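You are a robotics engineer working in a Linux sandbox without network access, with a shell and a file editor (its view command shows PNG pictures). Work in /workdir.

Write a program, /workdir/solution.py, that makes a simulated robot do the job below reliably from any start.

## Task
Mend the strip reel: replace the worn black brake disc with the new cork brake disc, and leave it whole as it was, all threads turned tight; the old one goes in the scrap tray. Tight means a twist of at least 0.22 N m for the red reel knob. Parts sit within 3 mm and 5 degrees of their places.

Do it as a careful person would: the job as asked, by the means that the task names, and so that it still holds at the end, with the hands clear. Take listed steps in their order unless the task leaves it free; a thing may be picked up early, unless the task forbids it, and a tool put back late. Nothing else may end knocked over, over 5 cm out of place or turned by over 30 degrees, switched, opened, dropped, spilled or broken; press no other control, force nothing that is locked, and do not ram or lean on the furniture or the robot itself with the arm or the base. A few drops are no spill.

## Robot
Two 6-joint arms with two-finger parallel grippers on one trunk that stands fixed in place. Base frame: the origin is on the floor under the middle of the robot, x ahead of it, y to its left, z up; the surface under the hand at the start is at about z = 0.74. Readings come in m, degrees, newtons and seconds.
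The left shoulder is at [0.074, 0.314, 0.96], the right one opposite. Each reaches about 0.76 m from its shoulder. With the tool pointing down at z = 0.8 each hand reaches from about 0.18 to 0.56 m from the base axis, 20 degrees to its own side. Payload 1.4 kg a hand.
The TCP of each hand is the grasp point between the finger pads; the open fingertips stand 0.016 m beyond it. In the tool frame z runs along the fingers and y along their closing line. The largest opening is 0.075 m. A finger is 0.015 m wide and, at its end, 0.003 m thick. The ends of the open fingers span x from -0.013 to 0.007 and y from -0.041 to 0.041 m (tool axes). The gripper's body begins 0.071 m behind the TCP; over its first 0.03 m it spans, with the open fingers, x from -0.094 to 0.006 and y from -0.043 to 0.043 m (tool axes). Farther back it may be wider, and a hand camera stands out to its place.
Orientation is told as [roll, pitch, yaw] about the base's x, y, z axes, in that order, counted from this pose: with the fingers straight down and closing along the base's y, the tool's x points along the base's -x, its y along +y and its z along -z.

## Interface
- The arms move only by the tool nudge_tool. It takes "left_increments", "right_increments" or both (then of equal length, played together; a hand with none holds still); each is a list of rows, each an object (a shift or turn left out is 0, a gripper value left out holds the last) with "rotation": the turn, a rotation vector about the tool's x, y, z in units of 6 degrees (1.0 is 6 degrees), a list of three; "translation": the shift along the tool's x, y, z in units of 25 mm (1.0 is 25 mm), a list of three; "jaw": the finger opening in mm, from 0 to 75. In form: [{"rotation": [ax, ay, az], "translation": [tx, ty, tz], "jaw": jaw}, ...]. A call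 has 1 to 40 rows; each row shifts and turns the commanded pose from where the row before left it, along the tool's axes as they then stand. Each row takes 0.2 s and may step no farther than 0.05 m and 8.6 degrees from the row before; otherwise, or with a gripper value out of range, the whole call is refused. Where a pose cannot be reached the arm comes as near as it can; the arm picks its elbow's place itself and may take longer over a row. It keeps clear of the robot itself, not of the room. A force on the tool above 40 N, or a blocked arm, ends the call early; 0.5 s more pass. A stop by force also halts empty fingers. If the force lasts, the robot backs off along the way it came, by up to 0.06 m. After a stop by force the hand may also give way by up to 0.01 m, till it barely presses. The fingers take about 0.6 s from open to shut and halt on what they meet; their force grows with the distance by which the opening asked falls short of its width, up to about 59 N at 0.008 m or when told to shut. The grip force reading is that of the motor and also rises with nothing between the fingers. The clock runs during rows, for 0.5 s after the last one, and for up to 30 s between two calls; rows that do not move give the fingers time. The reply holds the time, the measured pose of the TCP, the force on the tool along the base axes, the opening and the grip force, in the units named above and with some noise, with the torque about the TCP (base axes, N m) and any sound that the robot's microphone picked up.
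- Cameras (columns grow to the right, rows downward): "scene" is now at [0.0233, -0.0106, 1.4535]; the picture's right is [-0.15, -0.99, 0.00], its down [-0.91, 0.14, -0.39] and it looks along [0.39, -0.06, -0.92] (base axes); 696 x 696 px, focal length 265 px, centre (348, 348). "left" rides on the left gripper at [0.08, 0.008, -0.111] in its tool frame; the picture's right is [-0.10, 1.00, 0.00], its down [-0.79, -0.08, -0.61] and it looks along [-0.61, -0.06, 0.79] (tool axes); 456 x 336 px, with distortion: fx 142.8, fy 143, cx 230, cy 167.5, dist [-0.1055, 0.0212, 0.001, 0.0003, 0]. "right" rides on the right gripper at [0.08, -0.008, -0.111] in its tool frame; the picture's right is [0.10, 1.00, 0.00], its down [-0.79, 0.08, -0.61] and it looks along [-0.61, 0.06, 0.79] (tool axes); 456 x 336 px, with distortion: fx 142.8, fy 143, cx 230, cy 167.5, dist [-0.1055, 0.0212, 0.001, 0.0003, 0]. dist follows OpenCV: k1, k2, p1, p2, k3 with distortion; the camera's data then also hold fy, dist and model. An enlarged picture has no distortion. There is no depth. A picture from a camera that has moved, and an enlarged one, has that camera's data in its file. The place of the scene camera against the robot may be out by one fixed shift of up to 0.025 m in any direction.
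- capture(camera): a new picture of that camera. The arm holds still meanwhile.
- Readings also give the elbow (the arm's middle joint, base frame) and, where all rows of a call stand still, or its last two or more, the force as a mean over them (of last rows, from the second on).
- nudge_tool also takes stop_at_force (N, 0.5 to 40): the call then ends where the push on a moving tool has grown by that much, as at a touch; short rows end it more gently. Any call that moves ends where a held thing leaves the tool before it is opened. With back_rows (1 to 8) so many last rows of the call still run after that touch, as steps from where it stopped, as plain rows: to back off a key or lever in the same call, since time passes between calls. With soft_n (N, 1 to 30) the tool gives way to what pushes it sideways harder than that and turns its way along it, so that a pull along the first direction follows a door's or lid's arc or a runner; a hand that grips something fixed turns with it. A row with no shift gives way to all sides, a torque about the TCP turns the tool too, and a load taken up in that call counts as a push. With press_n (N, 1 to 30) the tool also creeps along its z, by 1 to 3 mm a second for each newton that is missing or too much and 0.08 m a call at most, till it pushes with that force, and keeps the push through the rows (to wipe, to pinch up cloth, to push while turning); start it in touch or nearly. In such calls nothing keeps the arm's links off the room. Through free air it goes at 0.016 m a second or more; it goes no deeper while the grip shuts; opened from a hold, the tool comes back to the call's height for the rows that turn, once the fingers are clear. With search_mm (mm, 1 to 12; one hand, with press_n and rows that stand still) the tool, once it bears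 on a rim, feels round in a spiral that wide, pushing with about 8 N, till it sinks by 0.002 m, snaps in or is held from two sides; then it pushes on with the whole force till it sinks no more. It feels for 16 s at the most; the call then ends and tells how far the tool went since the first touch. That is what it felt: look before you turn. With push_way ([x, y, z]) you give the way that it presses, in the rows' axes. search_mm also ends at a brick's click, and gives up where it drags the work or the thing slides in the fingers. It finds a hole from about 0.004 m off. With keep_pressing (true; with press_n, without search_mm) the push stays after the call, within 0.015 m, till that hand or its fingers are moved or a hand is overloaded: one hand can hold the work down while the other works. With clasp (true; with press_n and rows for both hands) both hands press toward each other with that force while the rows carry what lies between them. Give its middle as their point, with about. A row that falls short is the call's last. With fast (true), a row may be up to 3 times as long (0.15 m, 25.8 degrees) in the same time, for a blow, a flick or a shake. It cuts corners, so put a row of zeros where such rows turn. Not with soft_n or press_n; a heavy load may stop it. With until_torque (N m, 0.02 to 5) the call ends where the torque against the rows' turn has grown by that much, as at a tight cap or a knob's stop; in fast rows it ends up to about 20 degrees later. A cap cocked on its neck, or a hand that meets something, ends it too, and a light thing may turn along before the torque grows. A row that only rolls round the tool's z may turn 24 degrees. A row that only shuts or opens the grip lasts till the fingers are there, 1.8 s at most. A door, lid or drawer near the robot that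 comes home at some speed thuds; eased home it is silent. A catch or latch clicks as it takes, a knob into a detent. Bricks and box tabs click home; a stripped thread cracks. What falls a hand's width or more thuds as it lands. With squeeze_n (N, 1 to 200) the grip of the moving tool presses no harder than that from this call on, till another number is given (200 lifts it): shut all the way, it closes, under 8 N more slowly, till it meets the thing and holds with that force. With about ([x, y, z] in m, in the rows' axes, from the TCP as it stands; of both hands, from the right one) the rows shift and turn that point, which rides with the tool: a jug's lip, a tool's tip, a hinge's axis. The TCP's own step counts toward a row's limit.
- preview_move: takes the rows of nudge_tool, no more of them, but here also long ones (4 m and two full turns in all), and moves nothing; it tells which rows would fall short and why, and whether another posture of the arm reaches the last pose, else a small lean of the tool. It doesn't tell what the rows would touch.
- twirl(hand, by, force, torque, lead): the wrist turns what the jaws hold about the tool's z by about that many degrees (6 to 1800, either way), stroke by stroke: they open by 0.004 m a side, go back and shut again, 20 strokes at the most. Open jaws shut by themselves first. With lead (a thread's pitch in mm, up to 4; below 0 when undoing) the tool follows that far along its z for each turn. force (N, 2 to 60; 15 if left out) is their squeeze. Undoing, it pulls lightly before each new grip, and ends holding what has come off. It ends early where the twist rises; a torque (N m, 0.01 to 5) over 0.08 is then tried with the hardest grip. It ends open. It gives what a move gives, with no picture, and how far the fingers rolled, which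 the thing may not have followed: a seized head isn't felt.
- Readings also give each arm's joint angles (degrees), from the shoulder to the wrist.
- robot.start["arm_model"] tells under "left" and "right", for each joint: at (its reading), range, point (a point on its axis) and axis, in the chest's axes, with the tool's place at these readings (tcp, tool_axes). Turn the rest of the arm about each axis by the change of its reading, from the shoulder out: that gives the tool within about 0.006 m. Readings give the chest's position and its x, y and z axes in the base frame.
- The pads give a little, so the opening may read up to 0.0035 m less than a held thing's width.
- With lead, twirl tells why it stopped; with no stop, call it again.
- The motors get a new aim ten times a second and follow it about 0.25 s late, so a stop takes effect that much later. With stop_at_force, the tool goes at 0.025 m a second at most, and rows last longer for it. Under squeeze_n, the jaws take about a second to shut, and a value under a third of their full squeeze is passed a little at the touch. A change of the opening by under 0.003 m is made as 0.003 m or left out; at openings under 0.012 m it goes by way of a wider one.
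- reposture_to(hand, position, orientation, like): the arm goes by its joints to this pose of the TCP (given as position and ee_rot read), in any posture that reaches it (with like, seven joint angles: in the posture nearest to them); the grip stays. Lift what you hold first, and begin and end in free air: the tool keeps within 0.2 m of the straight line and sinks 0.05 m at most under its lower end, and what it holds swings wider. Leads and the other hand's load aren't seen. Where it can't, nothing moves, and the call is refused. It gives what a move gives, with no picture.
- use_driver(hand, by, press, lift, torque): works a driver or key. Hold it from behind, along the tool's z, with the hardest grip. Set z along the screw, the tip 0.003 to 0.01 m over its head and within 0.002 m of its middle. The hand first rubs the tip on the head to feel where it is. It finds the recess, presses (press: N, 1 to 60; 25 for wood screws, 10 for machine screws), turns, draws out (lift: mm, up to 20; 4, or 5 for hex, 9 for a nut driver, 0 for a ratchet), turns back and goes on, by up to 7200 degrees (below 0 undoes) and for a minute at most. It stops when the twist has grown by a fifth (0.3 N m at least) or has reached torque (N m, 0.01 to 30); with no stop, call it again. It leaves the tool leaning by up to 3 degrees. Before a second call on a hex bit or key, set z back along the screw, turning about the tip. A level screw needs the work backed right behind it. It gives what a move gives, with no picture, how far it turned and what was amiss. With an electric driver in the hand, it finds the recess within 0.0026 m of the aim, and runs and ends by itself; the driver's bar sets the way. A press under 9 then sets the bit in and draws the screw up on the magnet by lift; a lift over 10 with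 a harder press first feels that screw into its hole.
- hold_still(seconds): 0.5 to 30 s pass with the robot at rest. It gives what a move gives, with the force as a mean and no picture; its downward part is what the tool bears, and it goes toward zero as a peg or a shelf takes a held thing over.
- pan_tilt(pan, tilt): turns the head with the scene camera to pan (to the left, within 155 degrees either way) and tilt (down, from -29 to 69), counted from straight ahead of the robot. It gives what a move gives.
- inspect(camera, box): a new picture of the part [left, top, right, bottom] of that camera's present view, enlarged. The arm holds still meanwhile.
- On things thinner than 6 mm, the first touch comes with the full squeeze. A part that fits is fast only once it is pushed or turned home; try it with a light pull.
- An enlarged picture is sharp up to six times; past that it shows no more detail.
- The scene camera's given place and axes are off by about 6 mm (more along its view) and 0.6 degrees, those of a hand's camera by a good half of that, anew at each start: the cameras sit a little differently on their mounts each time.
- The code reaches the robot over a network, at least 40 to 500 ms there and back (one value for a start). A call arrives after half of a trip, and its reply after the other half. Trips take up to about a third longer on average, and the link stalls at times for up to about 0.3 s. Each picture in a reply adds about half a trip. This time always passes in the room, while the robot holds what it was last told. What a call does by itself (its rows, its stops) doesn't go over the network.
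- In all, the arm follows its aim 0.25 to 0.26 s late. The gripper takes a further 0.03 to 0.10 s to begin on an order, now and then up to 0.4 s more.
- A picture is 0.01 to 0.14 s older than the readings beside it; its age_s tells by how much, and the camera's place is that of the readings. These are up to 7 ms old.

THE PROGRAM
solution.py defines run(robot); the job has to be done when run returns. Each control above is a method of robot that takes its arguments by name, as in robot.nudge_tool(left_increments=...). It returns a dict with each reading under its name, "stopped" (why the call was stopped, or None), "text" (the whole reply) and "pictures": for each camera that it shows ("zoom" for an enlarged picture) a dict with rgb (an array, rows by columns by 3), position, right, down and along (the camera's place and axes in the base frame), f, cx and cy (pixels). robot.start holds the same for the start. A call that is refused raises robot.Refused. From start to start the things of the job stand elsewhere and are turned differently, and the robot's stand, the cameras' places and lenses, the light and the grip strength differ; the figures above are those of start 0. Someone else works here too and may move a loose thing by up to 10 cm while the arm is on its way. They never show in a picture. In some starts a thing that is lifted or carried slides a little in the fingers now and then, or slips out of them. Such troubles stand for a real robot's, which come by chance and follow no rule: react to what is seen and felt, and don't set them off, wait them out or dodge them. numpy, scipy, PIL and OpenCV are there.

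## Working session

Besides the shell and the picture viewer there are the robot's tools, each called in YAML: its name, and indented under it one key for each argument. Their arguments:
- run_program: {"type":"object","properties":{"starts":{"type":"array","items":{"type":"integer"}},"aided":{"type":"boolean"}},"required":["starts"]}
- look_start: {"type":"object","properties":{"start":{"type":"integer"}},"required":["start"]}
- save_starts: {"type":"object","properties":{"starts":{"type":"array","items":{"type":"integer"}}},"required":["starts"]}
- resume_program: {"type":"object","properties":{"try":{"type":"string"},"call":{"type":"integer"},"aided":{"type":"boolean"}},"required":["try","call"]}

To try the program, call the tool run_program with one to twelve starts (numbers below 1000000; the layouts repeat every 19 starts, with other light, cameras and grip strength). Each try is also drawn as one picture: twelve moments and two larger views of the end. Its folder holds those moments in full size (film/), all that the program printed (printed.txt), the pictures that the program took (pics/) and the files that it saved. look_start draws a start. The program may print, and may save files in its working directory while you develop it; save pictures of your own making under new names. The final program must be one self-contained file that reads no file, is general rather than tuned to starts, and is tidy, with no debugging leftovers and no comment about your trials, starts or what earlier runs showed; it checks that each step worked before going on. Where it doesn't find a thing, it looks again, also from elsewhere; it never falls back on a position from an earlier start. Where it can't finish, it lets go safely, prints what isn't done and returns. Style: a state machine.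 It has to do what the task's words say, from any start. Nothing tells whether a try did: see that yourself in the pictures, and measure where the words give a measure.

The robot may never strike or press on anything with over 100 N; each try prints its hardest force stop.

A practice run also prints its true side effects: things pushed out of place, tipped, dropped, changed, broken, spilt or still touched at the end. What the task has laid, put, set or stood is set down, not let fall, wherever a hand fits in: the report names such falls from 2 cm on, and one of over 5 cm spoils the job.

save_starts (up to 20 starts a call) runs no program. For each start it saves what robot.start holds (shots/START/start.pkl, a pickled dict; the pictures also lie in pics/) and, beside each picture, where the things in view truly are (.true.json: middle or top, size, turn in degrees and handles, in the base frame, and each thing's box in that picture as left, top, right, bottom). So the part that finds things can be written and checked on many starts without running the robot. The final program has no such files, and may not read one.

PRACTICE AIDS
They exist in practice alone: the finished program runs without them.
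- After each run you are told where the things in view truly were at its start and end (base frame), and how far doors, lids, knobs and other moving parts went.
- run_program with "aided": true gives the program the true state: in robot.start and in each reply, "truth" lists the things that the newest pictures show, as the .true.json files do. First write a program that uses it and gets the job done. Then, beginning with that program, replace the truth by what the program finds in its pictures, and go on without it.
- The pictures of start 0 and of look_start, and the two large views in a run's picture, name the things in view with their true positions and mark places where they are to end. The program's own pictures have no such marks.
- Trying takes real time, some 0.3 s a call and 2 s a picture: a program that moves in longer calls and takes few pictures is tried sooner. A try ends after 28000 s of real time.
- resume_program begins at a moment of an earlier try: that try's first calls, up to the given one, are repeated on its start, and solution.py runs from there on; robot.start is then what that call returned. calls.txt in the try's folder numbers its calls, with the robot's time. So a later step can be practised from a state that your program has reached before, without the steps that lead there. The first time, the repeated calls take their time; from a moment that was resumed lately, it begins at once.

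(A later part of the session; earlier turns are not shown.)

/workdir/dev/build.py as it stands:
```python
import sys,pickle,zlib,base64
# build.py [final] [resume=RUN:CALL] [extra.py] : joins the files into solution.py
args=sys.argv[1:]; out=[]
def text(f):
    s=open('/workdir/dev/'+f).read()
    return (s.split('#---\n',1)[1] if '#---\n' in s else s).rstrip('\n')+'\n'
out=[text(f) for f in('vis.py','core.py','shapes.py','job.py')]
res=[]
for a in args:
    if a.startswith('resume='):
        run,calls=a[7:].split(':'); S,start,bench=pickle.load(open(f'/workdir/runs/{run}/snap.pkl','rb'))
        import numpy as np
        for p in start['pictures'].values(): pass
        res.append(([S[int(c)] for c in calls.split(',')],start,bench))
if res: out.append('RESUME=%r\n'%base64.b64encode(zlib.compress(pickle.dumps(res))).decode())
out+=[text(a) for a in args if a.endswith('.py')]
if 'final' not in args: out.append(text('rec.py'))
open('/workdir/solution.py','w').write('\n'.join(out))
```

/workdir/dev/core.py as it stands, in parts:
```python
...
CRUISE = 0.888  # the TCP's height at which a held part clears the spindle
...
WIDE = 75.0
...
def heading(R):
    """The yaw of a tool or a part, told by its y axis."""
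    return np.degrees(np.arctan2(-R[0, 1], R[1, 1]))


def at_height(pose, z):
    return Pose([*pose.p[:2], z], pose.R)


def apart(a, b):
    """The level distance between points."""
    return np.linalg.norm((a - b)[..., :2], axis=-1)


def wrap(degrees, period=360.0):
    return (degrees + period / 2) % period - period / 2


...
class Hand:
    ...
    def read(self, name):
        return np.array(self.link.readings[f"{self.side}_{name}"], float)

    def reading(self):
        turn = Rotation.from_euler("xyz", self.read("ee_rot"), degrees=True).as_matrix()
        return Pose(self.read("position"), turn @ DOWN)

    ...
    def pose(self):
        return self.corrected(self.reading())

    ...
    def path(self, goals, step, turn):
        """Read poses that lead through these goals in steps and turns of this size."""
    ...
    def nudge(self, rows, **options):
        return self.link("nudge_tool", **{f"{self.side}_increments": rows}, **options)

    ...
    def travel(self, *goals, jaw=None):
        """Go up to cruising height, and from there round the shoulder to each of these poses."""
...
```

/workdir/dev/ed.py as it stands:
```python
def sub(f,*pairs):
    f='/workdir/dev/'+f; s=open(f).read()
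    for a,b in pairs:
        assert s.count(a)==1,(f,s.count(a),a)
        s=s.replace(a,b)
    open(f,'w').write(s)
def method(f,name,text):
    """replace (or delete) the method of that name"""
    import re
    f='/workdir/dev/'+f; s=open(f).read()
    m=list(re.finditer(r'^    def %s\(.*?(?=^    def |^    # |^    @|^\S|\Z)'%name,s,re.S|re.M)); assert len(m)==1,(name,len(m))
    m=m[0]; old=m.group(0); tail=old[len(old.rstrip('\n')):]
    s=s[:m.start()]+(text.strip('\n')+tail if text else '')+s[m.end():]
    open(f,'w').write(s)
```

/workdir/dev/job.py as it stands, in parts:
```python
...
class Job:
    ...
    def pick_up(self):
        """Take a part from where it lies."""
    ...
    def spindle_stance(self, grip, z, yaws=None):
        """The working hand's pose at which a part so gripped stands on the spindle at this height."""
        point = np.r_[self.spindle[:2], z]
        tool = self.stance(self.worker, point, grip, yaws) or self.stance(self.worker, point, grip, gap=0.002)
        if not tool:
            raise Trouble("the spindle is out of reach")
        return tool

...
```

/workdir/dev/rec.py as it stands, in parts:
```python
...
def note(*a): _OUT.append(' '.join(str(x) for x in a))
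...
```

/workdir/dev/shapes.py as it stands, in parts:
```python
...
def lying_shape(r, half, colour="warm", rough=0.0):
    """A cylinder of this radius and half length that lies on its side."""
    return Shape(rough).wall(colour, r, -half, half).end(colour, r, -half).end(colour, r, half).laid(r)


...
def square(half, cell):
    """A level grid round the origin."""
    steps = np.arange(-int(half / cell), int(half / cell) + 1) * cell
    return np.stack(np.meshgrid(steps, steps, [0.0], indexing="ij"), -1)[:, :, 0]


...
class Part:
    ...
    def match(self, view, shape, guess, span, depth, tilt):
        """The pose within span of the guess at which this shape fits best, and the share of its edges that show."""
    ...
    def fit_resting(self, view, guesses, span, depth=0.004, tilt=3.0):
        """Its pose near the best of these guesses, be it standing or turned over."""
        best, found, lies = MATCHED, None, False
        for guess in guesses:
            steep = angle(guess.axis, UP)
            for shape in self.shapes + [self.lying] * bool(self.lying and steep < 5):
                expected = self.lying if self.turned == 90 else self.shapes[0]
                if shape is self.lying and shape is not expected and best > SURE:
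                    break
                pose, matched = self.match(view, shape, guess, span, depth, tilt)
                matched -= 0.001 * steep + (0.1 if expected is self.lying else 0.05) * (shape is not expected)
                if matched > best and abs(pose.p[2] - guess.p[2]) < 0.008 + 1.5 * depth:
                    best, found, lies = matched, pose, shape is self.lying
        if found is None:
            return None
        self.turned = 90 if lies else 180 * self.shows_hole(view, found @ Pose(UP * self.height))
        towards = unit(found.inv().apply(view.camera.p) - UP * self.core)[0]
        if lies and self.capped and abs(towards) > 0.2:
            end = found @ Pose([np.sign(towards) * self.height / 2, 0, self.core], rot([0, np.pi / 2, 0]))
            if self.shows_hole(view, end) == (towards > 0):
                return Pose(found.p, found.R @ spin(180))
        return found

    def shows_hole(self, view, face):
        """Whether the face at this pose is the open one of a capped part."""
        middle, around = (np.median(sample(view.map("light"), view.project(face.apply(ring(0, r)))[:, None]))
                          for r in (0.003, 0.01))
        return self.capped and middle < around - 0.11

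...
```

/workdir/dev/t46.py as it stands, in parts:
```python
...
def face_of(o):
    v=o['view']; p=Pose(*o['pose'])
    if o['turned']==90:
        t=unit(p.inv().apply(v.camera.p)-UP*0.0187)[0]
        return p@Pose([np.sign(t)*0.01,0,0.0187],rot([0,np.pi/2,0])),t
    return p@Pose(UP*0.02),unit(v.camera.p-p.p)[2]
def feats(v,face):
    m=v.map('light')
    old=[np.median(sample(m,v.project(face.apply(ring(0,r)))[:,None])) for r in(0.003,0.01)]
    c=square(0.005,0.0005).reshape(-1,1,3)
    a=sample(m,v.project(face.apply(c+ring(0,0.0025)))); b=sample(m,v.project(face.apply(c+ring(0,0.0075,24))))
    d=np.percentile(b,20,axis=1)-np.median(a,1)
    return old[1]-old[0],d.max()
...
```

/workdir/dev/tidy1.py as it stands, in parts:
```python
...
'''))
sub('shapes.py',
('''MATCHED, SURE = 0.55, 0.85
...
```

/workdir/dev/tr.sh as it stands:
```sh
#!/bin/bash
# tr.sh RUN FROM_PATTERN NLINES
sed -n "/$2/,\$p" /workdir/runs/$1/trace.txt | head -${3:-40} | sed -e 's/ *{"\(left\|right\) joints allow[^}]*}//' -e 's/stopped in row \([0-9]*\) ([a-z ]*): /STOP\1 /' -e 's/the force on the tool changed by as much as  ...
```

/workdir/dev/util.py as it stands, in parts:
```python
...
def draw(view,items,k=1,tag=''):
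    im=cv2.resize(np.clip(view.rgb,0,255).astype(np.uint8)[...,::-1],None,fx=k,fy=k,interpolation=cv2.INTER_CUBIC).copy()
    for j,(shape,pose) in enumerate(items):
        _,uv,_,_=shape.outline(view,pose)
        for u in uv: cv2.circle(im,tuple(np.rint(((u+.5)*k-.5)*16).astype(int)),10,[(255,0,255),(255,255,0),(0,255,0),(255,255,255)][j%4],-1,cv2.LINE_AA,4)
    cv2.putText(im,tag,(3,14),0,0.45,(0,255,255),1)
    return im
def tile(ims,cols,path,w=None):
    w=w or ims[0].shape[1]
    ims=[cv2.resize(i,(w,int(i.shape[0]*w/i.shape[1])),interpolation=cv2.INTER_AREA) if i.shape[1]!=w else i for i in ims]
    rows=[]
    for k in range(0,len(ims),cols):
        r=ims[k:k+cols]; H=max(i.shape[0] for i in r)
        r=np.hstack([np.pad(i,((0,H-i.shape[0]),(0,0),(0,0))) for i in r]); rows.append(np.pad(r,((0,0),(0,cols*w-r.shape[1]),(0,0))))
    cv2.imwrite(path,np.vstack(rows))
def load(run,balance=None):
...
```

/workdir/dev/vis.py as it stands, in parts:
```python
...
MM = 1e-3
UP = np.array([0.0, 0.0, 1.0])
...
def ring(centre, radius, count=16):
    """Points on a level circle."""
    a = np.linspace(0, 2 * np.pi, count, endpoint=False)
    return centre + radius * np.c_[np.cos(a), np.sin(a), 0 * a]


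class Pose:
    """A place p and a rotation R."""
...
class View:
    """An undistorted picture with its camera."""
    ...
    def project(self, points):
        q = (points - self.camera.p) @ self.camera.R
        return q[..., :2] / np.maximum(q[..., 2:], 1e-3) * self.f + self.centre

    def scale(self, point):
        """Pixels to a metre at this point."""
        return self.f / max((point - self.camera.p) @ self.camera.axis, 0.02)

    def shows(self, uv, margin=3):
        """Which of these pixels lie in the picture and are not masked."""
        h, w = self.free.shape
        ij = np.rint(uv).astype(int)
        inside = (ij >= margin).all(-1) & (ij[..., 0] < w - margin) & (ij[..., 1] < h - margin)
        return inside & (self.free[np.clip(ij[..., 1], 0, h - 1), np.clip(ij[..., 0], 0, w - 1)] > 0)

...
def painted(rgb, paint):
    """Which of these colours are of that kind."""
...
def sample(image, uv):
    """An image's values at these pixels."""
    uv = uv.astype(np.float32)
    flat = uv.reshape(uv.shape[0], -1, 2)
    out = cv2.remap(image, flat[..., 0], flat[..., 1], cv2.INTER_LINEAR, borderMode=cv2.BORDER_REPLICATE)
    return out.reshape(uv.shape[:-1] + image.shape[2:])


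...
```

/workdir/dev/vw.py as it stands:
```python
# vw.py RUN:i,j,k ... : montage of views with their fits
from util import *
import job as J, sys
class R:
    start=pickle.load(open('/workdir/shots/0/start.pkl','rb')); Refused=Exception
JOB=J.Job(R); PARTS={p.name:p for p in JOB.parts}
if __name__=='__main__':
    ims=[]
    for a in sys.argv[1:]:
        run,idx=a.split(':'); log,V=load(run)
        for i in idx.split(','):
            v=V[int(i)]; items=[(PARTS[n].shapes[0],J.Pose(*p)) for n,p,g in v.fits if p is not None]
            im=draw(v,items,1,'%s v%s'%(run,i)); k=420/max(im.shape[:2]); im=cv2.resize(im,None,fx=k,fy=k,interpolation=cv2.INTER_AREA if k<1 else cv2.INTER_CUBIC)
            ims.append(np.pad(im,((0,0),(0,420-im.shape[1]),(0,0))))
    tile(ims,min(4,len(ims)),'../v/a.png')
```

resume_program:
  try: "055_start130"
  call: 126

```text
start 130: the program ran to its end; ended at 367 s after 31 calls; force stops 0; side effects: none; picture: runs/056_start130/film.png
truly, at the start (base frame, m): new cork brake disc middle [0.319, 0.135, 0.745], turned -147.0 degrees; brass coil reel middle [0.477, 0.18, 0.799], turned -90.0 degrees; black star keeper middle [0.477, 0.18, 0.806], turned -90.0 degrees; red reel knob middle [0.477, 0.18, 0.848], turned -90.0 degrees; scrap tray top [0.498, -0.01, 0.744], turned 33.0 degrees; scrap tray middle [0.498, -0.01, 0.752], turned 33.0 degrees
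truly, at the end (base frame, m): new cork brake disc middle [0.319, 0.135, 0.745], turned -147.0 degrees; brass coil reel middle [0.477, 0.18, 0.799], turned -90.0 degrees; black star keeper middle [0.477, 0.18, 0.806], turned -90.0 degrees; yellow brake spring middle [0.477, 0.18, 0.828], turned -90.0 degrees; red reel knob middle [0.385, 0.074, 0.75], turned 146.0 degrees; scrap tray top [0.498, -0.01, 0.744], turned 33.0 degrees; scrap tray middle [0.498, -0.01, 0.752], turned 33.0 degrees; white plug middle [0.301, -0.492, 0.747], turned 0.0 degrees; yellow plug middle [0.385, -0.492, 0.747], turned 0.0 degrees; strip reel leaflet middle [0.74, 0.064, 0.873], turned -80.0 degrees
pick_up the red reel knob does not lie as it seemed to
RESCUED
calls 31 t 366 cpu 21
```

```bash
cd /workdir/dev; python3 - <<'E'
from ed import *
sub('shapes.py',
("self.shows_hole(view, found @ Pose(UP * self.height))","self.shows_hole(view, found @ Pose(UP * self.height), 0.3)"),
("self.shows_hole(view, end) ==","self.shows_hole(view, end, 0.11) =="),
("""    def shows_hole(self, view, face):
        \"\"\"Whether the face at this pose is the open one of a capped part.\"\"\"""","""    def shows_hole(self, view, face, contrast):
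        \"\"\"Whether the face at this pose is the open one of a capped part: its middle is that much darker.\"\"\""""),
("middle < around - 0.11","middle < around - contrast"))
E
cat > t49.py <<'E'
from t46 import *
import re,os
print('inverted',np.sort([feats(o['view'],face_of(o)[0])[0] for o in K if o['turned']==180])[:8])
vals=[]
for d in sorted(glob.glob('../runs/04[456]_start*')+glob.glob('../runs/055_start*')):
    run=os.path.basename(d)
    if run.endswith('130'): continue
    log,vs=pickle.load(open(d+'/log.pkl','rb'))
    for d_ in vs:
        f=[p for n,p,g in d_['fits'] if 'knob' in n and p is not None and p[0][2]<0.76]
        if not f or run=='044_start106': continue
        v=View.__new__(View); v.rgb=cv2.imdecode(d_['jpg'],1).astype(np.float32); v.camera=Pose(*d_['cam']); v.f=d_['f']; v.centre=d_['centre']; v.maps={}
        vals.append(feats(v,Pose(*f[-1])@Pose(UP*0.02))[0])
print(len(vals),'standing',np.sort(vals)[-8:])
E
python3 t49.py; ./tr.sh 056_start130 '== seek' 60 130 | grep -v ' n2 p'
for f in ../runs/0{41,43,44,45,46,55,24}_start*/trace.txt; do awk -v f=$(basename $(dirname $f)) '/^==/{s=$2" "$3} /^ *#.*left the tool/{match($0,/p \[[^]]*\]/); print f, s, substr($0,RSTART,RLENGTH)}' $f; done | sed 's/  */ /g' | tr '\n' ';'
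```

```text
inverted [0.34 0.37 0.43 0.58 0.62 0.62 0.66 0.66]
179 standing [0.03 0.03 0.03 0.03 0.04 0.05 0.07 0.15]
== seek knob call 0 t286
 #1 t288 l n4 p [389.5 80.1 904.3] yaw -33.6 F [-1.1, 0.9, -0.5] Tz -0.01 w 74.9 0.1 
 fit v1 knob [396.4 78.6 742.7] d [-2.2 5.4 2.7] tilt [0. 0.] yaw 66 TURNED 90 
== pick_up knob call 3 t288
 #4 t295 l n15 p [396.8 79.5 888.3] yaw -113.9 F [1.4, -1.0, 0.3] Tz 0.03 w 56.4 0.0 
 fit v2 knob [392.4 72.8 723.8] d [ -4. -5.7 -16.2] tilt [0. 0.] yaw 64 TURNED 90 
 #6 t302 l n17 sf10 p [394.8 77.2 809.8] yaw -114.0 F [0.5, -0.5, 0.4] Tz -0.01 w 56.4 0.1 
 fit v3 knob [393.8 74. 732.5] d [-1.1 -3. -7.5] tilt [0. 0.] yaw 64 TURNED 90 
 #9 t308 l n8 sf6 p [394.9 76.6 768.6] yaw -114.0 F [0.1, 0.2, 1.1] Tz -0.01 w 56.4 0.0 
 fit v4 knob [394.5 75. 735.9] d [-0.6 -1.4 -4.1] tilt [0. 0.] yaw -114 TURNED 90 
!! the red reel knob does not lie as it seemed to
== recover knob call 10 t308
== stand_up knob call 10 t308
 #11 t318 l n35 p [391.5 68.3 886.3] yaw 66.1 F [0.5, -1.7, -0.3] Tz -0.01 w 56.4 0.0 
 fit v5 knob [392.7 76.2 743.5] d [-2.8 -0.4 3.5] tilt [0. 0.] yaw -113 TURNED 90 
 #13 t325 l n18 sf10 p [389. 69.5 804.2] yaw 66.1 F [0.1, -0.4, -0.1] Tz -0.03 w 56.4 0.1 
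 fit v6 knob [394. 77.6 739.7] d [ 0.6 -0.1 -0.3] tilt [0. 0.] yaw -110 TURNED 90 
 #16 t331 l n7 sf6 p [390.5 69.9 764.6] yaw 66.2 F [-1.0, 0.6, 0.0] Tz 0.01 w 56.4 0.1 
 fit v7 knob [396.6 81.7 738.1] d [ 2.7 4.2 -1.9] tilt [0. 0.] yaw -112 TURNED 90 
 #21 t338 l n2 {'squeeze_n': 30} p [393.1 73.1 765.4] yaw 66.3 F [0.3, -1.0, 1.2] Tz -0.01 w 37.2 30.1 
 #22 t342 l n17 p [393.8 72.2 887.2] yaw 66.3 F [0.1, 0.5, -0.5] Tz 0.01 w 37.2 30.3 
== park knob call 22 t342
 #23 t350 l n35 p [380.2 71.4 889.4] yaw -145.3 F [1.2, -0.6, 0.0] Tz -0.01 w 37.2 30.3 
 #24 t352 l n5 p [380.9 70.5 804.3] yaw -145.3 F [-0.1, -0.5, 0.8] Tz -0.02 w 37.2 29.7 
 #26 t357 l n20 sf4 p [381.5 71. 763.3] yaw -145.7 F [0.0, -1.5, 0.6] Tz -0.03 w 37.2 29.6 STOP14 force
 #28 t360 l n6 p [382.2 72.8 807. ] yaw -145.4 F [-0.5, -0.8, -0.8] Tz 0.04 w 55.2 0.0 
 fit v8 knob [381.1 71.4 740.7] d [-1. -0.2 0.7] tilt [-0. 0.] yaw 34 
 #30 t366 l n22 p [381.9 70.8 907.6] yaw -48.4 F [-1.9, 1.0, 0.6] Tz 0.03 w 55.2 0.2 
 fit v9 knob [381.9 72.1 739.6] d [ 0.8 0.7 -0.4] tilt [0. 0.] yaw 34 
041_start81 take_off spring p [427.8 -93.7 874. ];041_start81 pick_up reel p [ 335. -459.8 823.2];041_start83 take_off spring p [420.8 226.4 885.5];043_start90 pick_up disc p [312.2 -23.7 813. ];043_start93 pick_up keeper p [465.5 335.6 822.3];043_start93 pick_up keeper p [466. 336. 878.6];043_start95 park knob p [423.4 194.2 889.3];043_start95 pick_up reel p [436.9 350.3 843.4];044_start106 take_off reel p [481.5 187.2 856.9];044_start106 start_thread knob p [392.9 191. 889.4];044_start106 park knob p [343.7 196.9 804. ];044_start97 park knob p [261.7 253.3 888.7];044_start97 pick_up reel p [353.5 360.2 814.8];044_start97 pick_up reel p [356.2 358. 800.2];044_start97 pick_up keeper p [412.5 526.3 887.6];045_start110 take_off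 reel p [472.7 231.9 854.8];045_start112 park knob p [309.5 199.6 795.4];046_start126 park keeper p [427.5 285.5 888.6];046_start126 pick_up reel p [252.5 396.8 820.8];046_start126 pick_up reel p [254.8 398.6 840.5];055_start130 park knob p [389.2 80. 888.2];055_start136 park reel p [340.1 227.7 891.9];055_start136 pick_up reel p [356.1 189.8 848.6];055_start136 pick_up keeper p [476.5 354.9 882.4];024_start66 put_on spring p [318.7 366.6 889.1];024_start67 put_on keeper p [450.3 380.1 889.9];024_start68 park knob p [418.3 174.7 889.7];024_start68 pick_up keeper p [440.2 478.2 798.8];
```

```bash
cd /workdir/dev; cat > x8.py <<'E'
def experiment(job):
    rng=np.random.default_rng(int(job.link.robot.start['pictures']['scene']['rgb'].astype(int).sum())+8)
    def step(state):
        try: return state()
        except Exception as e: errs.append(str(e)[-28:]); return job.recover
    def true(part,hand):
        ts=job.link('capture',camera=hand.side).get('truth',[])+job.link('capture',camera='scene').get('truth',[])
        t=[t for t in ts if t['name']==part.name and 'centre' in t]
        return 'unseen' if not t else 'at %s d%.0f tilt %s'%(np.round(np.array(t[0]['centre'])*1e3).astype(int),apart(np.array(t[0]['centre']),job.spindle)*1e3,t[0]['tilt'])
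    state=job.survey; errs=[]
    for part in (job.knob,job.spring):
        while state and not (part.place=='bench' and state==job.choose): state=step(state)
        for k in range(3):
            hand=job.worker; home=part.pose.p.copy(); job.part=part; errs=[]
            try:
                job.pick_up()
                if hand.held is not part: print('other hand has it'); return
                a=job.spindle_stance(hand.grip,part.seat); a=at_height(a,CRUISE); b=at_height(hand.goal,CRUISE)
                if rng.random()<0.5: hand.travel(a); a,b=b,a
                poses=hand.path([a],0.022,7); n=int(rng.uniform(0,1)*len(poses))
                rows=hand.rows((poses+poses[-1:]*3)[:n+3]); rows[n]['jaw']=WIDE
                hand.nudge(rows); hand.aim=hand.reading(); hand.nudge([{'jaw':0.0},{}])
            except Trouble as e: print('setup',str(e)[-40:])
            txt='DROP %s %s'%(part.name.split()[-1],true(part,hand)); note(txt); c0=len(_LOG); job.troubles=0; state=job.recover
            while state and len(_LOG)-c0<170:
                state=step(state)
                if state==job.choose and part.place in('bench','hidden') and not any(h.held for h in job.hands): break
                if state==job.choose and part.place=='spindle' and not job.askew: break
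            print(txt,'call',c0,'->',part.place,true(part,hand),len(_LOG)-c0,'calls',len(errs),'troubles',sorted(set(errs)) if len(errs)>3 else '')
            if part.place=='spindle':
                while state and not (part.place=='bench' and state==job.choose): state=step(state)
            if part.place!='bench' or not state: return
E
python3 build.py x8.py
```

```text
(no output)
```

run_program:
  starts: [20,22,24,26,29,31]
  aided: true

```text
start 20: the program ran to its end; ended at 919 s after 463 calls; force stops 0; side effects: none; picture: runs/057_start20/film.png
truly, at the start (base frame, m): new cork brake disc middle [0.473, -0.183, 0.745], turned -26.0 degrees; brass coil reel middle [0.427, 0.13, 0.799], turned -90.0 degrees; black star keeper middle [0.427, 0.13, 0.806], turned -90.0 degrees; yellow brake spring middle [0.427, 0.13, 0.828], turned -90.0 degrees; red reel knob middle [0.427, 0.13, 0.848], turned -90.0 degrees; scrap tray top [0.311, -0.014, 0.744], turned 46.0 degrees; scrap tray middle [0.311, -0.014, 0.752], turned 46.0 degrees; strip reel leaflet middle [0.638, 0.166, 0.873], turned -97.0 degrees
truly, at the end (base frame, m): new cork brake disc middle [0.473, -0.183, 0.745], turned -26.0 degrees; brass coil reel middle [0.427, 0.13, 0.799], turned -90.0 degrees; black star keeper middle [0.427, 0.129, 0.806], turned -89.0 degrees; yellow brake spring middle [0.301, 0.416, 0.75], turned -42.0 degrees; red reel knob middle [0.299, 0.179, 0.75], turned 118.0 degrees; scrap tray top [0.311, -0.014, 0.744], turned 46.0 degrees; white plug middle [0.251, -0.542, 0.747], turned 0.0 degrees; yellow plug middle [0.335, -0.542, 0.747], turned 0.0 degrees; strip reel leaflet middle [0.638, 0.166, 0.873], turned -97.0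 degrees; scrap tray middle [0.311, -0.014, 0.752], turned 46.0 degrees
DROP knob at [262 117 759] d164 tilt 90 call 142 -> bench at [295 168 750] d134 tilt 0 26 calls 0 troubles 
DROP knob at [264  65 750] d175 tilt 0 call 182 -> bench at [299 178 750] d134 tilt 0 61 calls 0 troubles 
DROP knob at [427 130 855] d5 tilt 0 call 258 -> bench at [299 179 750] d134 tilt 0 31 calls 0 troubles 
DROP spring at [299 417 750] d310 tilt 0 call 323 -> bench at [300 417 750] d309 tilt 0 26 calls 0 troubles 
DROP spring at [408 221 751] d88 tilt 90 call 365 -> bench at [306 421 750] d310 tilt 180 53 calls 0 troubles 
DROP spring unseen call 436 -> bench at [301 416 750] d308 tilt 180 27 calls 0 troubles 
calls 463 t 918 cpu 58

start 22: the program ran to its end; ended at 1709 s after 565 calls; force stops 0; side effects: reel spring is still touched; picture: runs/057_start22/film.png
truly, at the start (base frame, m): new cork brake disc middle [0.279, -0.042, 0.745], turned -158.0 degrees; brass coil reel middle [0.377, 0.08, 0.799], turned -90.0 degrees; black star keeper middle [0.377, 0.08, 0.806], turned -90.0 degrees; yellow brake spring middle [0.377, 0.08, 0.828], turned -90.0 degrees; red reel knob middle [0.377, 0.08, 0.848], turned -90.0 degrees; scrap tray top [0.3, -0.283, 0.744], turned -42.0 degrees; scrap tray middle [0.3, -0.283, 0.752], turned -42.0 degrees; strip reel leaflet middle [0.628, 0.046, 0.873], turned -81.0 degrees
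truly, at the end (base frame, m): new cork brake disc middle [0.279, -0.042, 0.745], turned -158.0 degrees; brass coil reel middle [0.377, 0.08, 0.799], turned -90.0 degrees; black star keeper middle [0.466, 0.352, 0.752], turned -26.0 degrees; yellow brake spring middle [0.433, 0.367, 0.885], turned 75.0 degrees; red reel knob middle [0.422, 0.187, 0.75], turned -159.0 degrees; scrap tray top [0.3, -0.283, 0.744], turned -42.0 degrees; white plug middle [0.201, -0.592, 0.747], turned 1.0 degrees; yellow plug middle [0.285, -0.592, 0.747], turned 1.0 degrees; scrap tray middle [0.3, -0.283, 0.752], turned -42.0 degrees; strip reel leaflet middle [0.628, 0.046, 0.873], turned -81.0 degrees
DROP knob at [433 238 750] d172 tilt 0 call 150 -> bench at [421 188 750] d121 tilt 0 32 calls 0 troubles 
DROP knob at [421 230 750] d160 tilt 0 call 203 -> bench at [421 189 750] d121 tilt 0 40 calls 1 troubles 
DROP knob at [420 174 750] d107 tilt 0 call 258 -> bench at [422 187 750] d120 tilt 0 30 calls 0 troubles 
DROP spring at [349 265 750] d190 tilt 0 call 329 -> bench at [332 379 750] d305 tilt 0 34 calls 0 troubles 
DROP spring at [376 115 808] d38 tilt 90 call 382 -> hand at [433 367 885] d296 tilt 90 183 calls 1 troubles 
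calls 565 t 1708 cpu 677

start 24: the program ran to its end; ended at 1077 s after 514 calls; force stops 0; side effects: none; picture: runs/057_start24/film.png
truly, at the start (base frame, m): new cork brake disc middle [0.252, -0.082, 0.745], turned -161.0 degrees; brass coil reel middle [0.429, -0.104, 0.799], turned -135.0 degrees; black star keeper middle [0.429, -0.104, 0.806], turned -135.0 degrees; yellow brake spring middle [0.429, -0.104, 0.828], turned -135.0 degrees; red reel knob middle [0.429, -0.104, 0.848], turned -135.0 degrees; scrap tray top [0.302, -0.276, 0.744], turned -48.0 degrees; scrap tray middle [0.302, -0.276, 0.752], turned -48.0 degrees; strip reel leaflet middle [0.653, -0.322, 0.873], turned -132.0 degrees
truly, at the end (base frame, m): 
DROP knob at [ 496 -202  750] d126 tilt 0 call 147 -> bench at [ 453 -238  750] d141 tilt 0 50 calls 0 troubles 
DROP knob at [ 444 -201  750] d103 tilt 0 call 213 -> bench at [ 455 -238  750] d142 tilt 0 26 calls 0 troubles 
DROP knob at [ 446 -207  759] d110 tilt 84 call 257 -> bench at [ 384 -349  750] d252 tilt 0 115 calls 3 troubles 
DROP spring at [ 425 -213  750] d113 tilt 0 call 387 -> bench at [ 441 -239  750] d140 tilt 0 28 calls 0 troubles 
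DROP spring at [ 434 -204  751] d105 tilt 90 call 429 -> bench at [ 440 -226  750] d127 tilt 180 44 calls 0 troubles 
DROP spring at [ 438 -214  750] d115 tilt 180 call 488 -> bench unseen 26 calls 0 troubles 
calls 514 t 1075 cpu 98

start 26: the program ran to its end; ended at 1594 s after 572 calls; force stops 0; side effects: none; picture: runs/057_start26/film.png
truly, at the start (base frame, m): new cork brake disc middle [0.341, 0.068, 0.745], turned 25.0 degrees; brass coil reel middle [0.427, 0.23, 0.799], turned -90.0 degrees; black star keeper middle [0.427, 0.23, 0.806], turned -90.0 degrees; red reel knob middle [0.427, 0.23, 0.848], turned -90.0 degrees; scrap tray top [0.325, -0.104, 0.744], turned -135.0 degrees; yellow plug middle [0.335, -0.442, 0.747], turned 1.0 degrees; scrap tray middle [0.325, -0.104, 0.752], turned -135.0 degrees; white plug middle [0.251, -0.442, 0.747], turned 1.0 degrees
truly, at the end (base frame, m): new cork brake disc middle [0.341, 0.068, 0.745], turned 25.0 degrees; brass coil reel middle [0.427, 0.23, 0.799], turned -90.0 degrees; black star keeper middle [0.427, 0.23, 0.806], turned -89.0 degrees; yellow brake spring middle [0.427, 0.19, 0.808], turned 3.0 degrees; red reel knob middle [0.297, 0.205, 0.75], turned -32.0 degrees; scrap tray top [0.325, -0.104, 0.744], turned -135.0 degrees; strip reel leaflet middle [0.678, 0.181, 0.873], turned -85.0 degrees; white plug middle [0.251, -0.442, 0.747], turned 1.0 degrees; yellow plug middle [0.335, -0.442, 0.747], turned 1.0 degrees; scrap tray middle [0.325, -0.104, 0.752], turned -135.0 degrees
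DROP knob at [315 204 750] d118 tilt 0 call 140 -> bench at [294 203 750] d139 tilt 0 28 calls 0 troubles 
DROP knob at [280 150 759] d171 tilt 84 call 188 -> bench at [296 196 750] d139 tilt 0 28 calls 1 troubles 
DROP knob at [332 204 750] d102 tilt 0 call 233 -> bench at [297 205 750] d136 tilt 0 30 calls 0 troubles 
DROP spring at [428 186 807] d46 tilt 1 call 315 -> bench at [427  99 750] d133 tilt 0 55 calls 0 troubles 
DROP spring at [427 190 808] d42 tilt 91 call 389 -> astray at [427 190 808] d42 tilt 91 183 calls 2 troubles 
calls 572 t 1566 cpu 643

start 29: the program ran to its end; ended at 896 s after 494 calls; force stops 0; side effects: none; picture: runs/057_start29/film.png
truly, at the start (base frame, m): new cork brake disc middle [0.502, -0.178, 0.745], turned 60.0 degrees; brass coil reel middle [0.477, 0.18, 0.799], turned -90.0 degrees; black star keeper middle [0.477, 0.18, 0.806], turned -90.0 degrees; yellow brake spring middle [0.477, 0.18, 0.828], turned -90.0 degrees; red reel knob middle [0.477, 0.18, 0.848], turned -90.0 degrees; scrap tray top [0.469, -0.007, 0.744], turned 2.0 degrees; scrap tray middle [0.469, -0.007, 0.752], turned 2.0 degrees
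truly, at the end (base frame, m): new cork brake disc middle [0.502, -0.178, 0.745], turned 60.0 degrees; brass coil reel middle [0.477, 0.18, 0.799], turned -90.0 degrees; black star keeper middle [0.477, 0.179, 0.806], turned -90.0 degrees; yellow brake spring middle [0.325, 0.413, 0.75], turned -155.0 degrees; red reel knob middle [0.35, 0.098, 0.75], turned -92.0 degrees; scrap tray top [0.469, -0.007, 0.744], turned 2.0 degrees; white plug middle [0.301, -0.492, 0.747], turned 0.0 degrees; yellow plug middle [0.385, -0.492, 0.747], turned 0.0 degrees
DROP knob at [477 180 855] d6 tilt 0 call 148 -> bench at [348  96 750] d157 tilt 0 31 calls 0 troubles 
DROP knob at [396 129 750] d99 tilt 0 call 195 -> bench at [350  95 750] d156 tilt 0 36 calls 1 troubles 
DROP knob at [442 143 806] d53 tilt 8 call 247 -> bench at [350  98 750] d154 tilt 0 74 calls 1 troubles 
DROP spring unseen call 357 -> bench unseen 27 calls 0 troubles 
DROP spring at [426 260 751] d100 tilt 90 call 401 -> bench at [323 413 750] d285 tilt 0 49 calls 0 troubles 
DROP spring at [407 307 751] d150 tilt 90 call 466 -> bench at [325 413 750] d284 tilt 0 28 calls 0 troubles 
calls 494 t 895 cpu 89

start 31: the program ran to its end; ended at 906 s after 407 calls; force stops 0; side effects: reel knob on the floor; picture: runs/057_start31/film.png
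truly, at the start (base frame, m): new cork brake disc middle [0.423, 0.061, 0.745], turned 81.0 degrees; brass coil reel middle [0.377, 0.18, 0.799], turned -90.0 degrees; black star keeper middle [0.377, 0.18, 0.806], turned -90.0 degrees; red reel knob middle [0.377, 0.18, 0.848], turned -90.0 degrees; scrap tray top [0.266, 0.038, 0.744], turned -80.0 degrees; yellow plug middle [0.285, -0.492, 0.747], turned 1.0 degrees; strip reel leaflet middle [0.62, 0.229, 0.873], turned -98.0 degrees; scrap tray middle [0.266, 0.038, 0.752], turned -80.0 degrees
truly, at the end (base frame, m): new cork brake disc middle [0.423, 0.061, 0.745], turned 81.0 degrees; brass coil reel middle [0.378, 0.18, 0.799], turned -87.0 degrees; black star keeper middle [0.377, 0.18, 0.806], turned -80.0 degrees; yellow brake spring middle [0.377, 0.179, 0.828], turned -81.0 degrees; red reel knob middle [0.02, 0.439, 0.01], turned 128.0 degrees; scrap tray top [0.266, 0.038, 0.744], turned -80.0 degrees; white plug middle [0.201, -0.492, 0.747], turned 1.0 degrees; yellow plug middle [0.285, -0.492, 0.747], turned 1.0 degrees
DROP knob at [315 370 750] d209 tilt 180 call 145 -> bench at [321 291 750] d133 tilt 0 97 calls 1 troubles 
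DROP knob at [308 275 750] d126 tilt 180 call 256 -> bench at [312 294 750] d140 tilt 0 90 calls 3 troubles 
DROP knob at [ 20 439  10] d449 tilt 0 call 364 -> hidden at [ 20 439  10] d449 tilt 0 43 calls 1 troubles 
calls 407 t 903 cpu 60
```

```bash
cd /workdir/dev; for r in 057_start22 057_start26; do echo $r; tac ../runs/$r/trace.txt | sed '/^DROP/q' | tac | grep -v 'NONE\|spindle v' | sed -e 's/  */ /g' -e 's/F \[.*//' | cut -c1-120 | grep -v '^ #' | head -30; done; sed -n 148,166p vis.py
```

```text
057_start22
DROP spring at [376 115 808] d38 tilt 90
== recover spring call 382 t810
== seek spring call 383 t812
 fit v168 spring [376.4 107.7 783.1] d [-15.1 40. 43.1] tilt [-0. 0.] yaw -77 TURNED 90 true [376. 115. 798.] 12.0 90
== take_off keeper call 499 t1475
 fit v170 keeper [374.9 77.2 795.2] d [0.3 0.5 0.2] tilt [ 0.6 -0.6] yaw -29 true [377. 79. 794.5] -89.0 0
 fit v171 keeper [376.4 77.4 863.1] d [ 1.4 -2.2 1.1] tilt [ 0. -0.1] yaw -28 true [378. 80. 862.5] -88.0 0
== park keeper call 510 t1518
 fit v172 keeper [464. 346.8 775.6] d [ 0. 0. -0.1] tilt [-0.3 0.1] yaw 33 true [463. 349. 777.5] -26.0 1
 fit v173 keeper [466.3 351. 739.6] d [-0.4 -0.3 -0.4] tilt [ 0.8 -0.5] yaw 34 true [466. 352. 740.5] -26.0 0
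== stand_up spring call 518 t1535
 fit v175 spring [290.9 33.7 782.6] d [-8. 3.5 -0.5] tilt [-0. 0.] yaw -55 TURNED 90 true [434. 366. 744.] 75.0 90
!! the yellow brake spring is not where it was
== recover spring call 524 t1550
== seek spring call 524 t1550
 fit v195 spring [432.8 367.9 741.3] d [ 1.4 -0.8 1.3] tilt [ 0. -0.] yaw -15 TURNED 90 true [434. 366. 744.] 75.0 90
== stand_up spring call 549 t1666
 fit v196 spring [434.3 369.2 739.3] d [ 1.5 1.3 -2. ] tilt [ 0. -0.] yaw -15 TURNED 90 true [434. 366. 744.] 75.0 90
 fit v197 spring [435.3 366.3 739.6] d [ 1. -2.9 0.4] tilt [ 0. -0.] yaw -15 TURNED 90 true [434. 366. 744.] 75.0 90
 fit v198 spring [435.7 366.3 740. ] d [0.4 0. 0.4] tilt [ 0. -0.] yaw -16 TURNED 90 true [434. 366. 744.] 75.0 90
057_start26
DROP spring at [427 190 808] d42 tilt 91
== recover spring call 389 t805
== seek spring call 390 t807
 fit v119 spring [429.2 188.3 786.9] d [-0.4 32.2 46.9] tilt [-0. 0.] yaw -88 TURNED 90 true [427. 190. 798.] 3.0 91
== stand_up spring call 423 t897
!! the yellow brake spring is not where it was
== recover spring call 428 t915
== seek spring call 428 t915
 fit v172 spring [429.1 188.3 786.6] d [ 0.9 31. 46.6] tilt [-0. 0.] yaw -89 TURNED 90 true [427. 190. 798.] 3.0 91
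== stand_up spring call 496 t1233
!! the yellow brake spring is not where it was
== recover spring call 501 t1266
== seek spring call 501 t1266
 fit v226 spring [429.6 188.7 787.1] d [-0.5 27.4 47.1] tilt [-0. 0.] yaw -89 TURNED 90 true [427. 190. 798.] 3.0 91

def white_balance(rgb):
    """Gains that give the bench in this picture its usual colour."""
    r, g, b = cv2.split(cv2.GaussianBlur(rgb, (0, 0), 2).astype(float))
    bench = (g > 1.5 * r) & (b > 0.75 * g) & (b < 1.3 * g) & (g > 45)
    if bench.mean() < 0.01:
        return np.ones(3)
    return np.array([0.5 / np.median(r[bench] / g[bench]), 1.0, 1 / np.median(b[bench] / g[bench])])


def painted(rgb, paint):
    """Which of these colours are of that kind."""
    red, blue = (rgb[..., 0] + 2) / (rgb[..., 1] + 4), (rgb[..., 2] + 4) / (rgb[..., 1] + 4)
    low, high, palest, bluest = {"bench": (0.25, 0.68, 0.8, 1.22), "floor": (0.0, 0.8, 1.22, 9.0),
                                 "red": (1.9, 99.0, 0.6, 9.0), "yellow": (0.95, 1.6, 0.0, 0.62),
                                 "tan": (1.08, 1.9, 0.3, 0.82), "brass": (0.98, 1.9, 0.0, 0.85),
                                 "grey": (np.where(rgb[..., 1] < 35, 0.62, 0.76), 1.9, 0.8, 1.4)}[paint]
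    return (red > low) & (red < high) & (blue > palest) & (blue < bluest)
```

```bash
cd /workdir/dev; for r in 057_start22 057_start26; do echo $r; tac ../runs/$r/trace.txt | sed '/^DROP/q' | tac | sed -e 's/  */ /g' -e 's/F \[.*//' | cut -c1-60 | head -22 | tr '\n' ';'; echo; done
```

```text
057_start22
DROP spring at [376 115 808] d38 tilt 90;== recover spring call 382 t810; #383 t812 l n2 p [372.7 76.9 891. ] yaw -35.7 ;== seek spring call 383 t812; #384 t816 l n3 p [374.1 76.9 887.5] yaw -35.4 ; spindle v79 [-0.2 0.4 47.3]; fit v80 spring NONE true [376. 115. 798.] 12.0 90; #387 t821 l n16 p [375.7 78.1 886.4] yaw -125.0 ; spindle v81 [ 0.7 -0. 47.9]; fit v82 spring NONE true [376. 115. 798.] 12.0 90; #390 t827 l n16 p [375.8 76.5 888.9] yaw -36.0 ; spindle v83 [ 0.3 0.9 47. ]; fit v84 spring NONE true [376. 115. 798.] 12.0 90; #393 t832 l n16 p [372.3 78.3 886.6] yaw 54.7 ; spindle v85 [ 0.3 0.1 46.2]; fit v86 spring NONE true [376. 115. 798.] 12.0 90; #396 t838 l n16 p [376. 75.2 888.5] yaw -35.1 ; spindle v87 [-0.7 -0.5 47.1]; fit v88 spring NONE true [376. 115. 798.] 12.0 90; #399 t844 l n16 p [374.4 77.3 887.4] yaw -125.1 ; spindle v89 [ 0.1 -0. 48. ]; fit v90 spring NONE true [376. 115. 798.] 12.0 90;
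057_start26
DROP spring at [427 190 808] d42 tilt 91;== recover spring call 389 t805; #390 t807 l n2 p [431.4 231.6 887.4] yaw -10.0 ;== seek spring call 390 t807; #391 t810 l n3 p [429.4 232.1 887.3] yaw -10.5 ; spindle v97 [-0.1 -0.8 47.2]; fit v98 spring NONE true [427. 190. 798.] 3.0 91; #394 t815 l n16 p [430.1 232. 888. ] yaw -100.2 ; spindle v99 [ 0. -0.1 47.1]; fit v100 spring NONE true [427. 190. 798.] 3.0 91; #397 t820 l n16 p [430.7 231.1 888.1] yaw -11.2 ; spindle v101 [ 0.2 0.7 47. ]; fit v102 spring NONE true [427. 190. 798.] 3.0 91; #400 t824 l n16 p [429.5 231.4 887.2] yaw 79.8 ; spindle v103 [ 0.4 0.2 46.6]; fit v104 spring NONE true [427. 190. 798.] 3.0 91; #403 t830 l n16 p [430.7 231.3 889.3] yaw -10.2 ; spindle v105 [-0.4 -1. 46.9]; fit v106 spring NONE true [427. 190. 798.] 3.0 91; #406 t834 l n16 p [429.4 231.7 887.2] yaw -100.3 ; spindle v107 [ 0. -0.2 47. ]; fit v108 spring NONE true [427. 190. 798.] 3.0 91;
```

```bash
cd /workdir/dev; python3 - <<'E'
from util import *
ims=[]
for run,idx in(('057_start22',range(94,100)),('057_start26',range(112,123))):
    log,V=load(run)
    for i in idx:
        v=V[i]
        im=draw(v,[],1,'%s v%d %s'%(run[4:],i,'fit' if v.fits else '')); k=300/max(im.shape[:2]); im=cv2.resize(im,None,fx=k,fy=k,interpolation=cv2.INTER_AREA)
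        ims.append(np.pad(im,((0,0),(0,300-im.shape[1]),(0,0))))
tile(ims,6,'../v/a.png')
E
```

```text
(no output)
```

View /workdir/v/a.png

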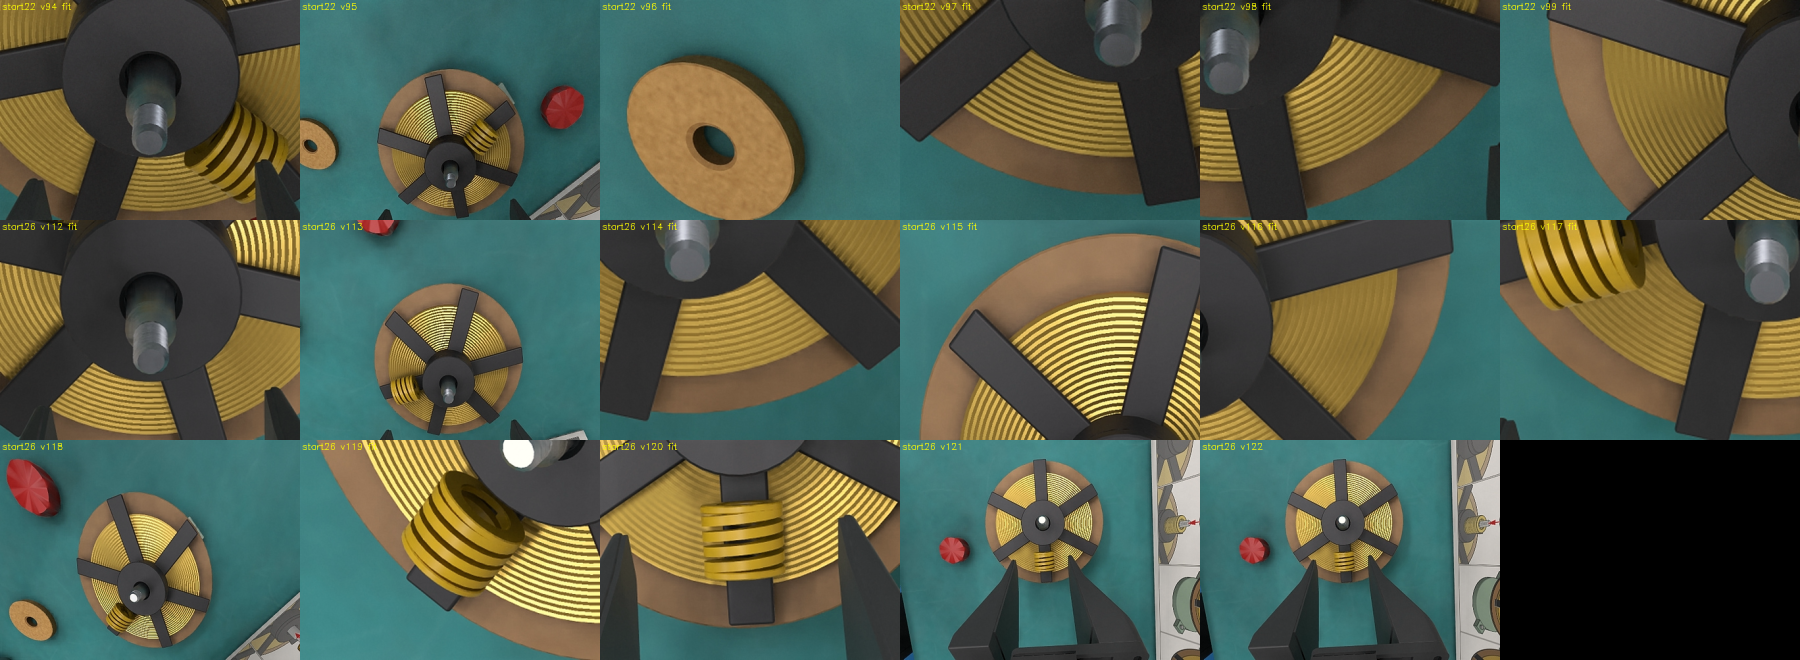

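```bash
cd /workdir/dev; cat > t50.py <<'E'
from util import *
import re, job as J
from job import *
out=[]
for d in sorted(glob.glob('../runs/0[2-5]*_start*')):
    run=d.split('/')[-1]
    try: L=open(d+'/trace.txt').read().split('\n')
    except Exception: continue
    hits={}
    for l in L:
        m=re.match(r'\s+fit v(\d+) spring (NONE|\[).*true \[([^\]]*)\] (\S+) (\d+)',l)
        if m and 80<int(m[5])<100: hits[int(m[1])]=(np.array(m[3].split(),float)*MM,float(m[4]),m[2]!='NONE')
    if not hits: continue
    log,V=load(run); keys=set()
    for i,(p,yaw,ok) in hits.items():
        v=V[i]; c=p+UP*0.010; uv=v.project(ring(c,0.012,8))
        key=(tuple(np.round(v.camera.p/0.03)),tuple(np.round(p/0.01)))
        if v.shows(uv).all() and key not in keys and v.scale(c)*0.023>60:
            keys.add(key); out.append(dict(run=run,i=i,view=v,c=c,yaw=yaw,ok=ok))
    del V
pickle.dump(out,open('/tmp/springs.pkl','wb'))
from collections import Counter; print(len(out),Counter((o['run'],int(o['c'][2]>0.78)) for o in out))
E
time python3 t50.py
```

```text
66 Counter({('052_start12', 1): 15, ('052_start12', 0): 11, ('057_start24', 0): 8, ('057_start29', 0): 8, ('057_start22', 1): 5, ('037_start3', 0): 4, ('057_start20', 0): 4, ('057_start22', 0): 4, ('057_start26', 0): 4, ('057_start26', 1): 3})
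real	0m3.660s
user	0m2.618s
sys	0m1.224s
```

```bash
cd /workdir/dev; cat > t51.py <<'E'
from util import *
from job import *
from vw import PARTS
sp=PARTS['yellow brake spring']; S=pickle.load(open('/tmp/springs.pkl','rb'))
S=[o for o in S if o['c'][2]>0.78][::2]+[o for o in S if o['c'][2]<0.78][::4]
for o in S:
    v=o['view']; r,g,b=cv2.split(cv2.GaussianBlur(v.rgb,(0,0),0.7)); v.maps['deep']=np.log((r+10)/(b+10))
    true=o['c']-UP*0.0115; guess=Pose(true+[0.003,-0.002,0]); txt=''
    for col in('warm','yellow','deep'):
        sp.lying=lying_shape(11.5,9.7,col,rough=0.4)
        p,s=sp.match(v,sp.lying,guess,0.012,0.004,2.0); txt+=' | %s %.2f %s y%.0f'%(col[0],s,np.round((p.p-true)/MM).astype(int),wrap(heading(p.R)-o['yaw']-90,180))
    uv=v.project(o['c']+UP*0.008+square(0.004,0.001).reshape(-1,3)); c=sample(v.rgb,uv[:,None])[:,0]
    br=(c[:,2]+4)/(c[:,1]+4); allb=((b+4)/(g+4))[painted(v.rgb,'yellow')]
    print(o['run'][4:],o['i'],'z%.0f'%(o['c'][2]/MM),txt,' blue',np.percentile(br,[25,75]),np.percentile(allb,[50]))
E
time OMP_NUM_THREADS=1 python3 t51.py
```

```text
start12 146 z805  | w 0.40 [  9   0 -13] y-78 | y 0.79 [-8 -3  1] y-1 | d 0.72 [-8 -3  1] y-1  blue [0.2  0.35] [0.37]
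start12 164 z805  | w 0.00 [ 5  7 -4] y18 | y 0.00 [ 5  7 -5] y18 | d 0.53 [-6 -3  4] y-1  blue [0.25 0.4 ] [0.44]
start12 179 z805  | w 0.00 [10  0 -6] y8 | y 0.00 [10  1 -8] y8 | d 0.79 [-6 -3  2] y-1  blue [0.24 0.42] [0.46]
start12 193 z805  | w 0.38 [-7  5 15] y6 | y 0.67 [-10  -1   5] y-0 | d 0.66 [-10  -1   5] y-1  blue [0.17 0.31] [0.33]
start12 206 z805  | w 0.36 [ 4 -1 -2] y15 | y 0.79 [-7 -3  1] y-1 | d 0.78 [-7 -3  1] y-1  blue [0.2  0.37] [0.43]
start12 235 z805  | w 0.43 [-6  5  7] y38 | y 0.84 [-6 -4  3] y0 | d 0.86 [-6 -4  2] y0  blue [0.28 0.45] [0.5]
start12 261 z805  | w 0.48 [ 5  2 -1] y22 | y 0.84 [-7 -2  2] y-0 | d 0.90 [-7 -2  2] y-0  blue [0.24 0.43] [0.48]
start12 278 z805  | w 0.24 [ 5 -3 -6] y-75 | y 0.72 [-9 -2  1] y-1 | d 0.71 [-8 -2  0] y-1  blue [0.19 0.34] [0.44]
start22 114 z808  | w 0.47 [-4  8 -3] y3 | y 0.74 [ 0 -2  2] y-1 | d 0.69 [ 0 -2  2] y-1  blue [0.24 0.5 ] [0.48]
start22 165 z808  | w 0.64 [-2 -3 -6] y1 | y 0.84 [-1 -1 -2] y-1 | d 0.86 [-1 -1 -2] y-1  blue [0.16 0.42] [0.45]
start26 119 z808  | w 0.66 [  2  -2 -10] y-1 | y 0.86 [3 2 0] y-3 | d 0.88 [3 2 0] y-3  blue [0.1  0.36] [0.41]
start26 173 z808  | w 0.00 [  8 -13  -7] y4 | y 0.74 [1 2 3] y-2 | d 0.71 [1 2 2] y-2  blue [0.28 0.43] [0.47]
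start3 223 z751  | w 0.95 [-8  5  1] y0 | y 0.95 [-8  5  1] y0 | d 0.90 [-8  5  1] y0  blue [0.24 0.82] [0.3]
start12 312 z758  | w 0.40 [-10 -15   3] y54 | y 0.79 [-6  2  4] y-1 | d 0.81 [-6  2  4] y-1  blue [0.26 0.36] [0.47]
start12 382 z758  | w 0.38 [-6 -7  4] y2 | y 0.88 [-8  0  0] y-2 | d 0.83 [-8  0  0] y-2  blue [0.26 0.47] [0.47]
start12 403 z758  | w 0.39 [-4 10 -6] y22 | y 0.97 [-5  2  2] y-1 | d 0.93 [-5  2  2] y-1  blue [0.24 0.38] [0.48]
start20 111 z751  | w 0.98 [-3  8  0] y-0 | y 0.98 [-3  8  0] y-0 | d 0.98 [-3  8  0] y-0  blue [0.17 0.29] [0.27]
start22 196 z754  | w 0.83 [ 0  3 -3] y-0 | y 1.00 [ 0  3 -3] y-0 | d 0.98 [ 0  3 -3] y-0  blue [0.18 0.29] [0.24]
start24 107 z751  | w 0.97 [-6  0  3] y0 | y 0.97 [-6  0  3] y0 | d 0.97 [-6  0  3] y0  blue [0.26 0.53] [0.32]
start24 111 z751  | w 0.97 [-4 -9  2] y0 | y 0.98 [-4 -9  2] y0 | d 0.98 [-4 -9  2] y0  blue [0.23 0.39] [0.31]
start26 58 z751  | w 0.97 [ 3  0 -1] y-1 | y 0.97 [ 3  0 -1] y-1 | d 0.97 [ 3  0 -1] y-1  blue [0.15 0.28] [0.29]
start29 123 z751  | w 0.98 [ 6 -3 -1] y-1 | y 0.98 [ 6 -3 -1] y-1 | d 0.98 [ 6 -3 -1] y-1  blue [0.2  0.26] [0.25]
start29 134 z751  | w 0.98 [ 7 -2  0] y-1 | y 0.98 [ 7 -2  0] y-1 | d 0.98 [ 7 -2  0] y-1  blue [0.2  0.27] [0.27]
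real	1m14.978s
user	1m17.206s
sys	0m1.295s
```

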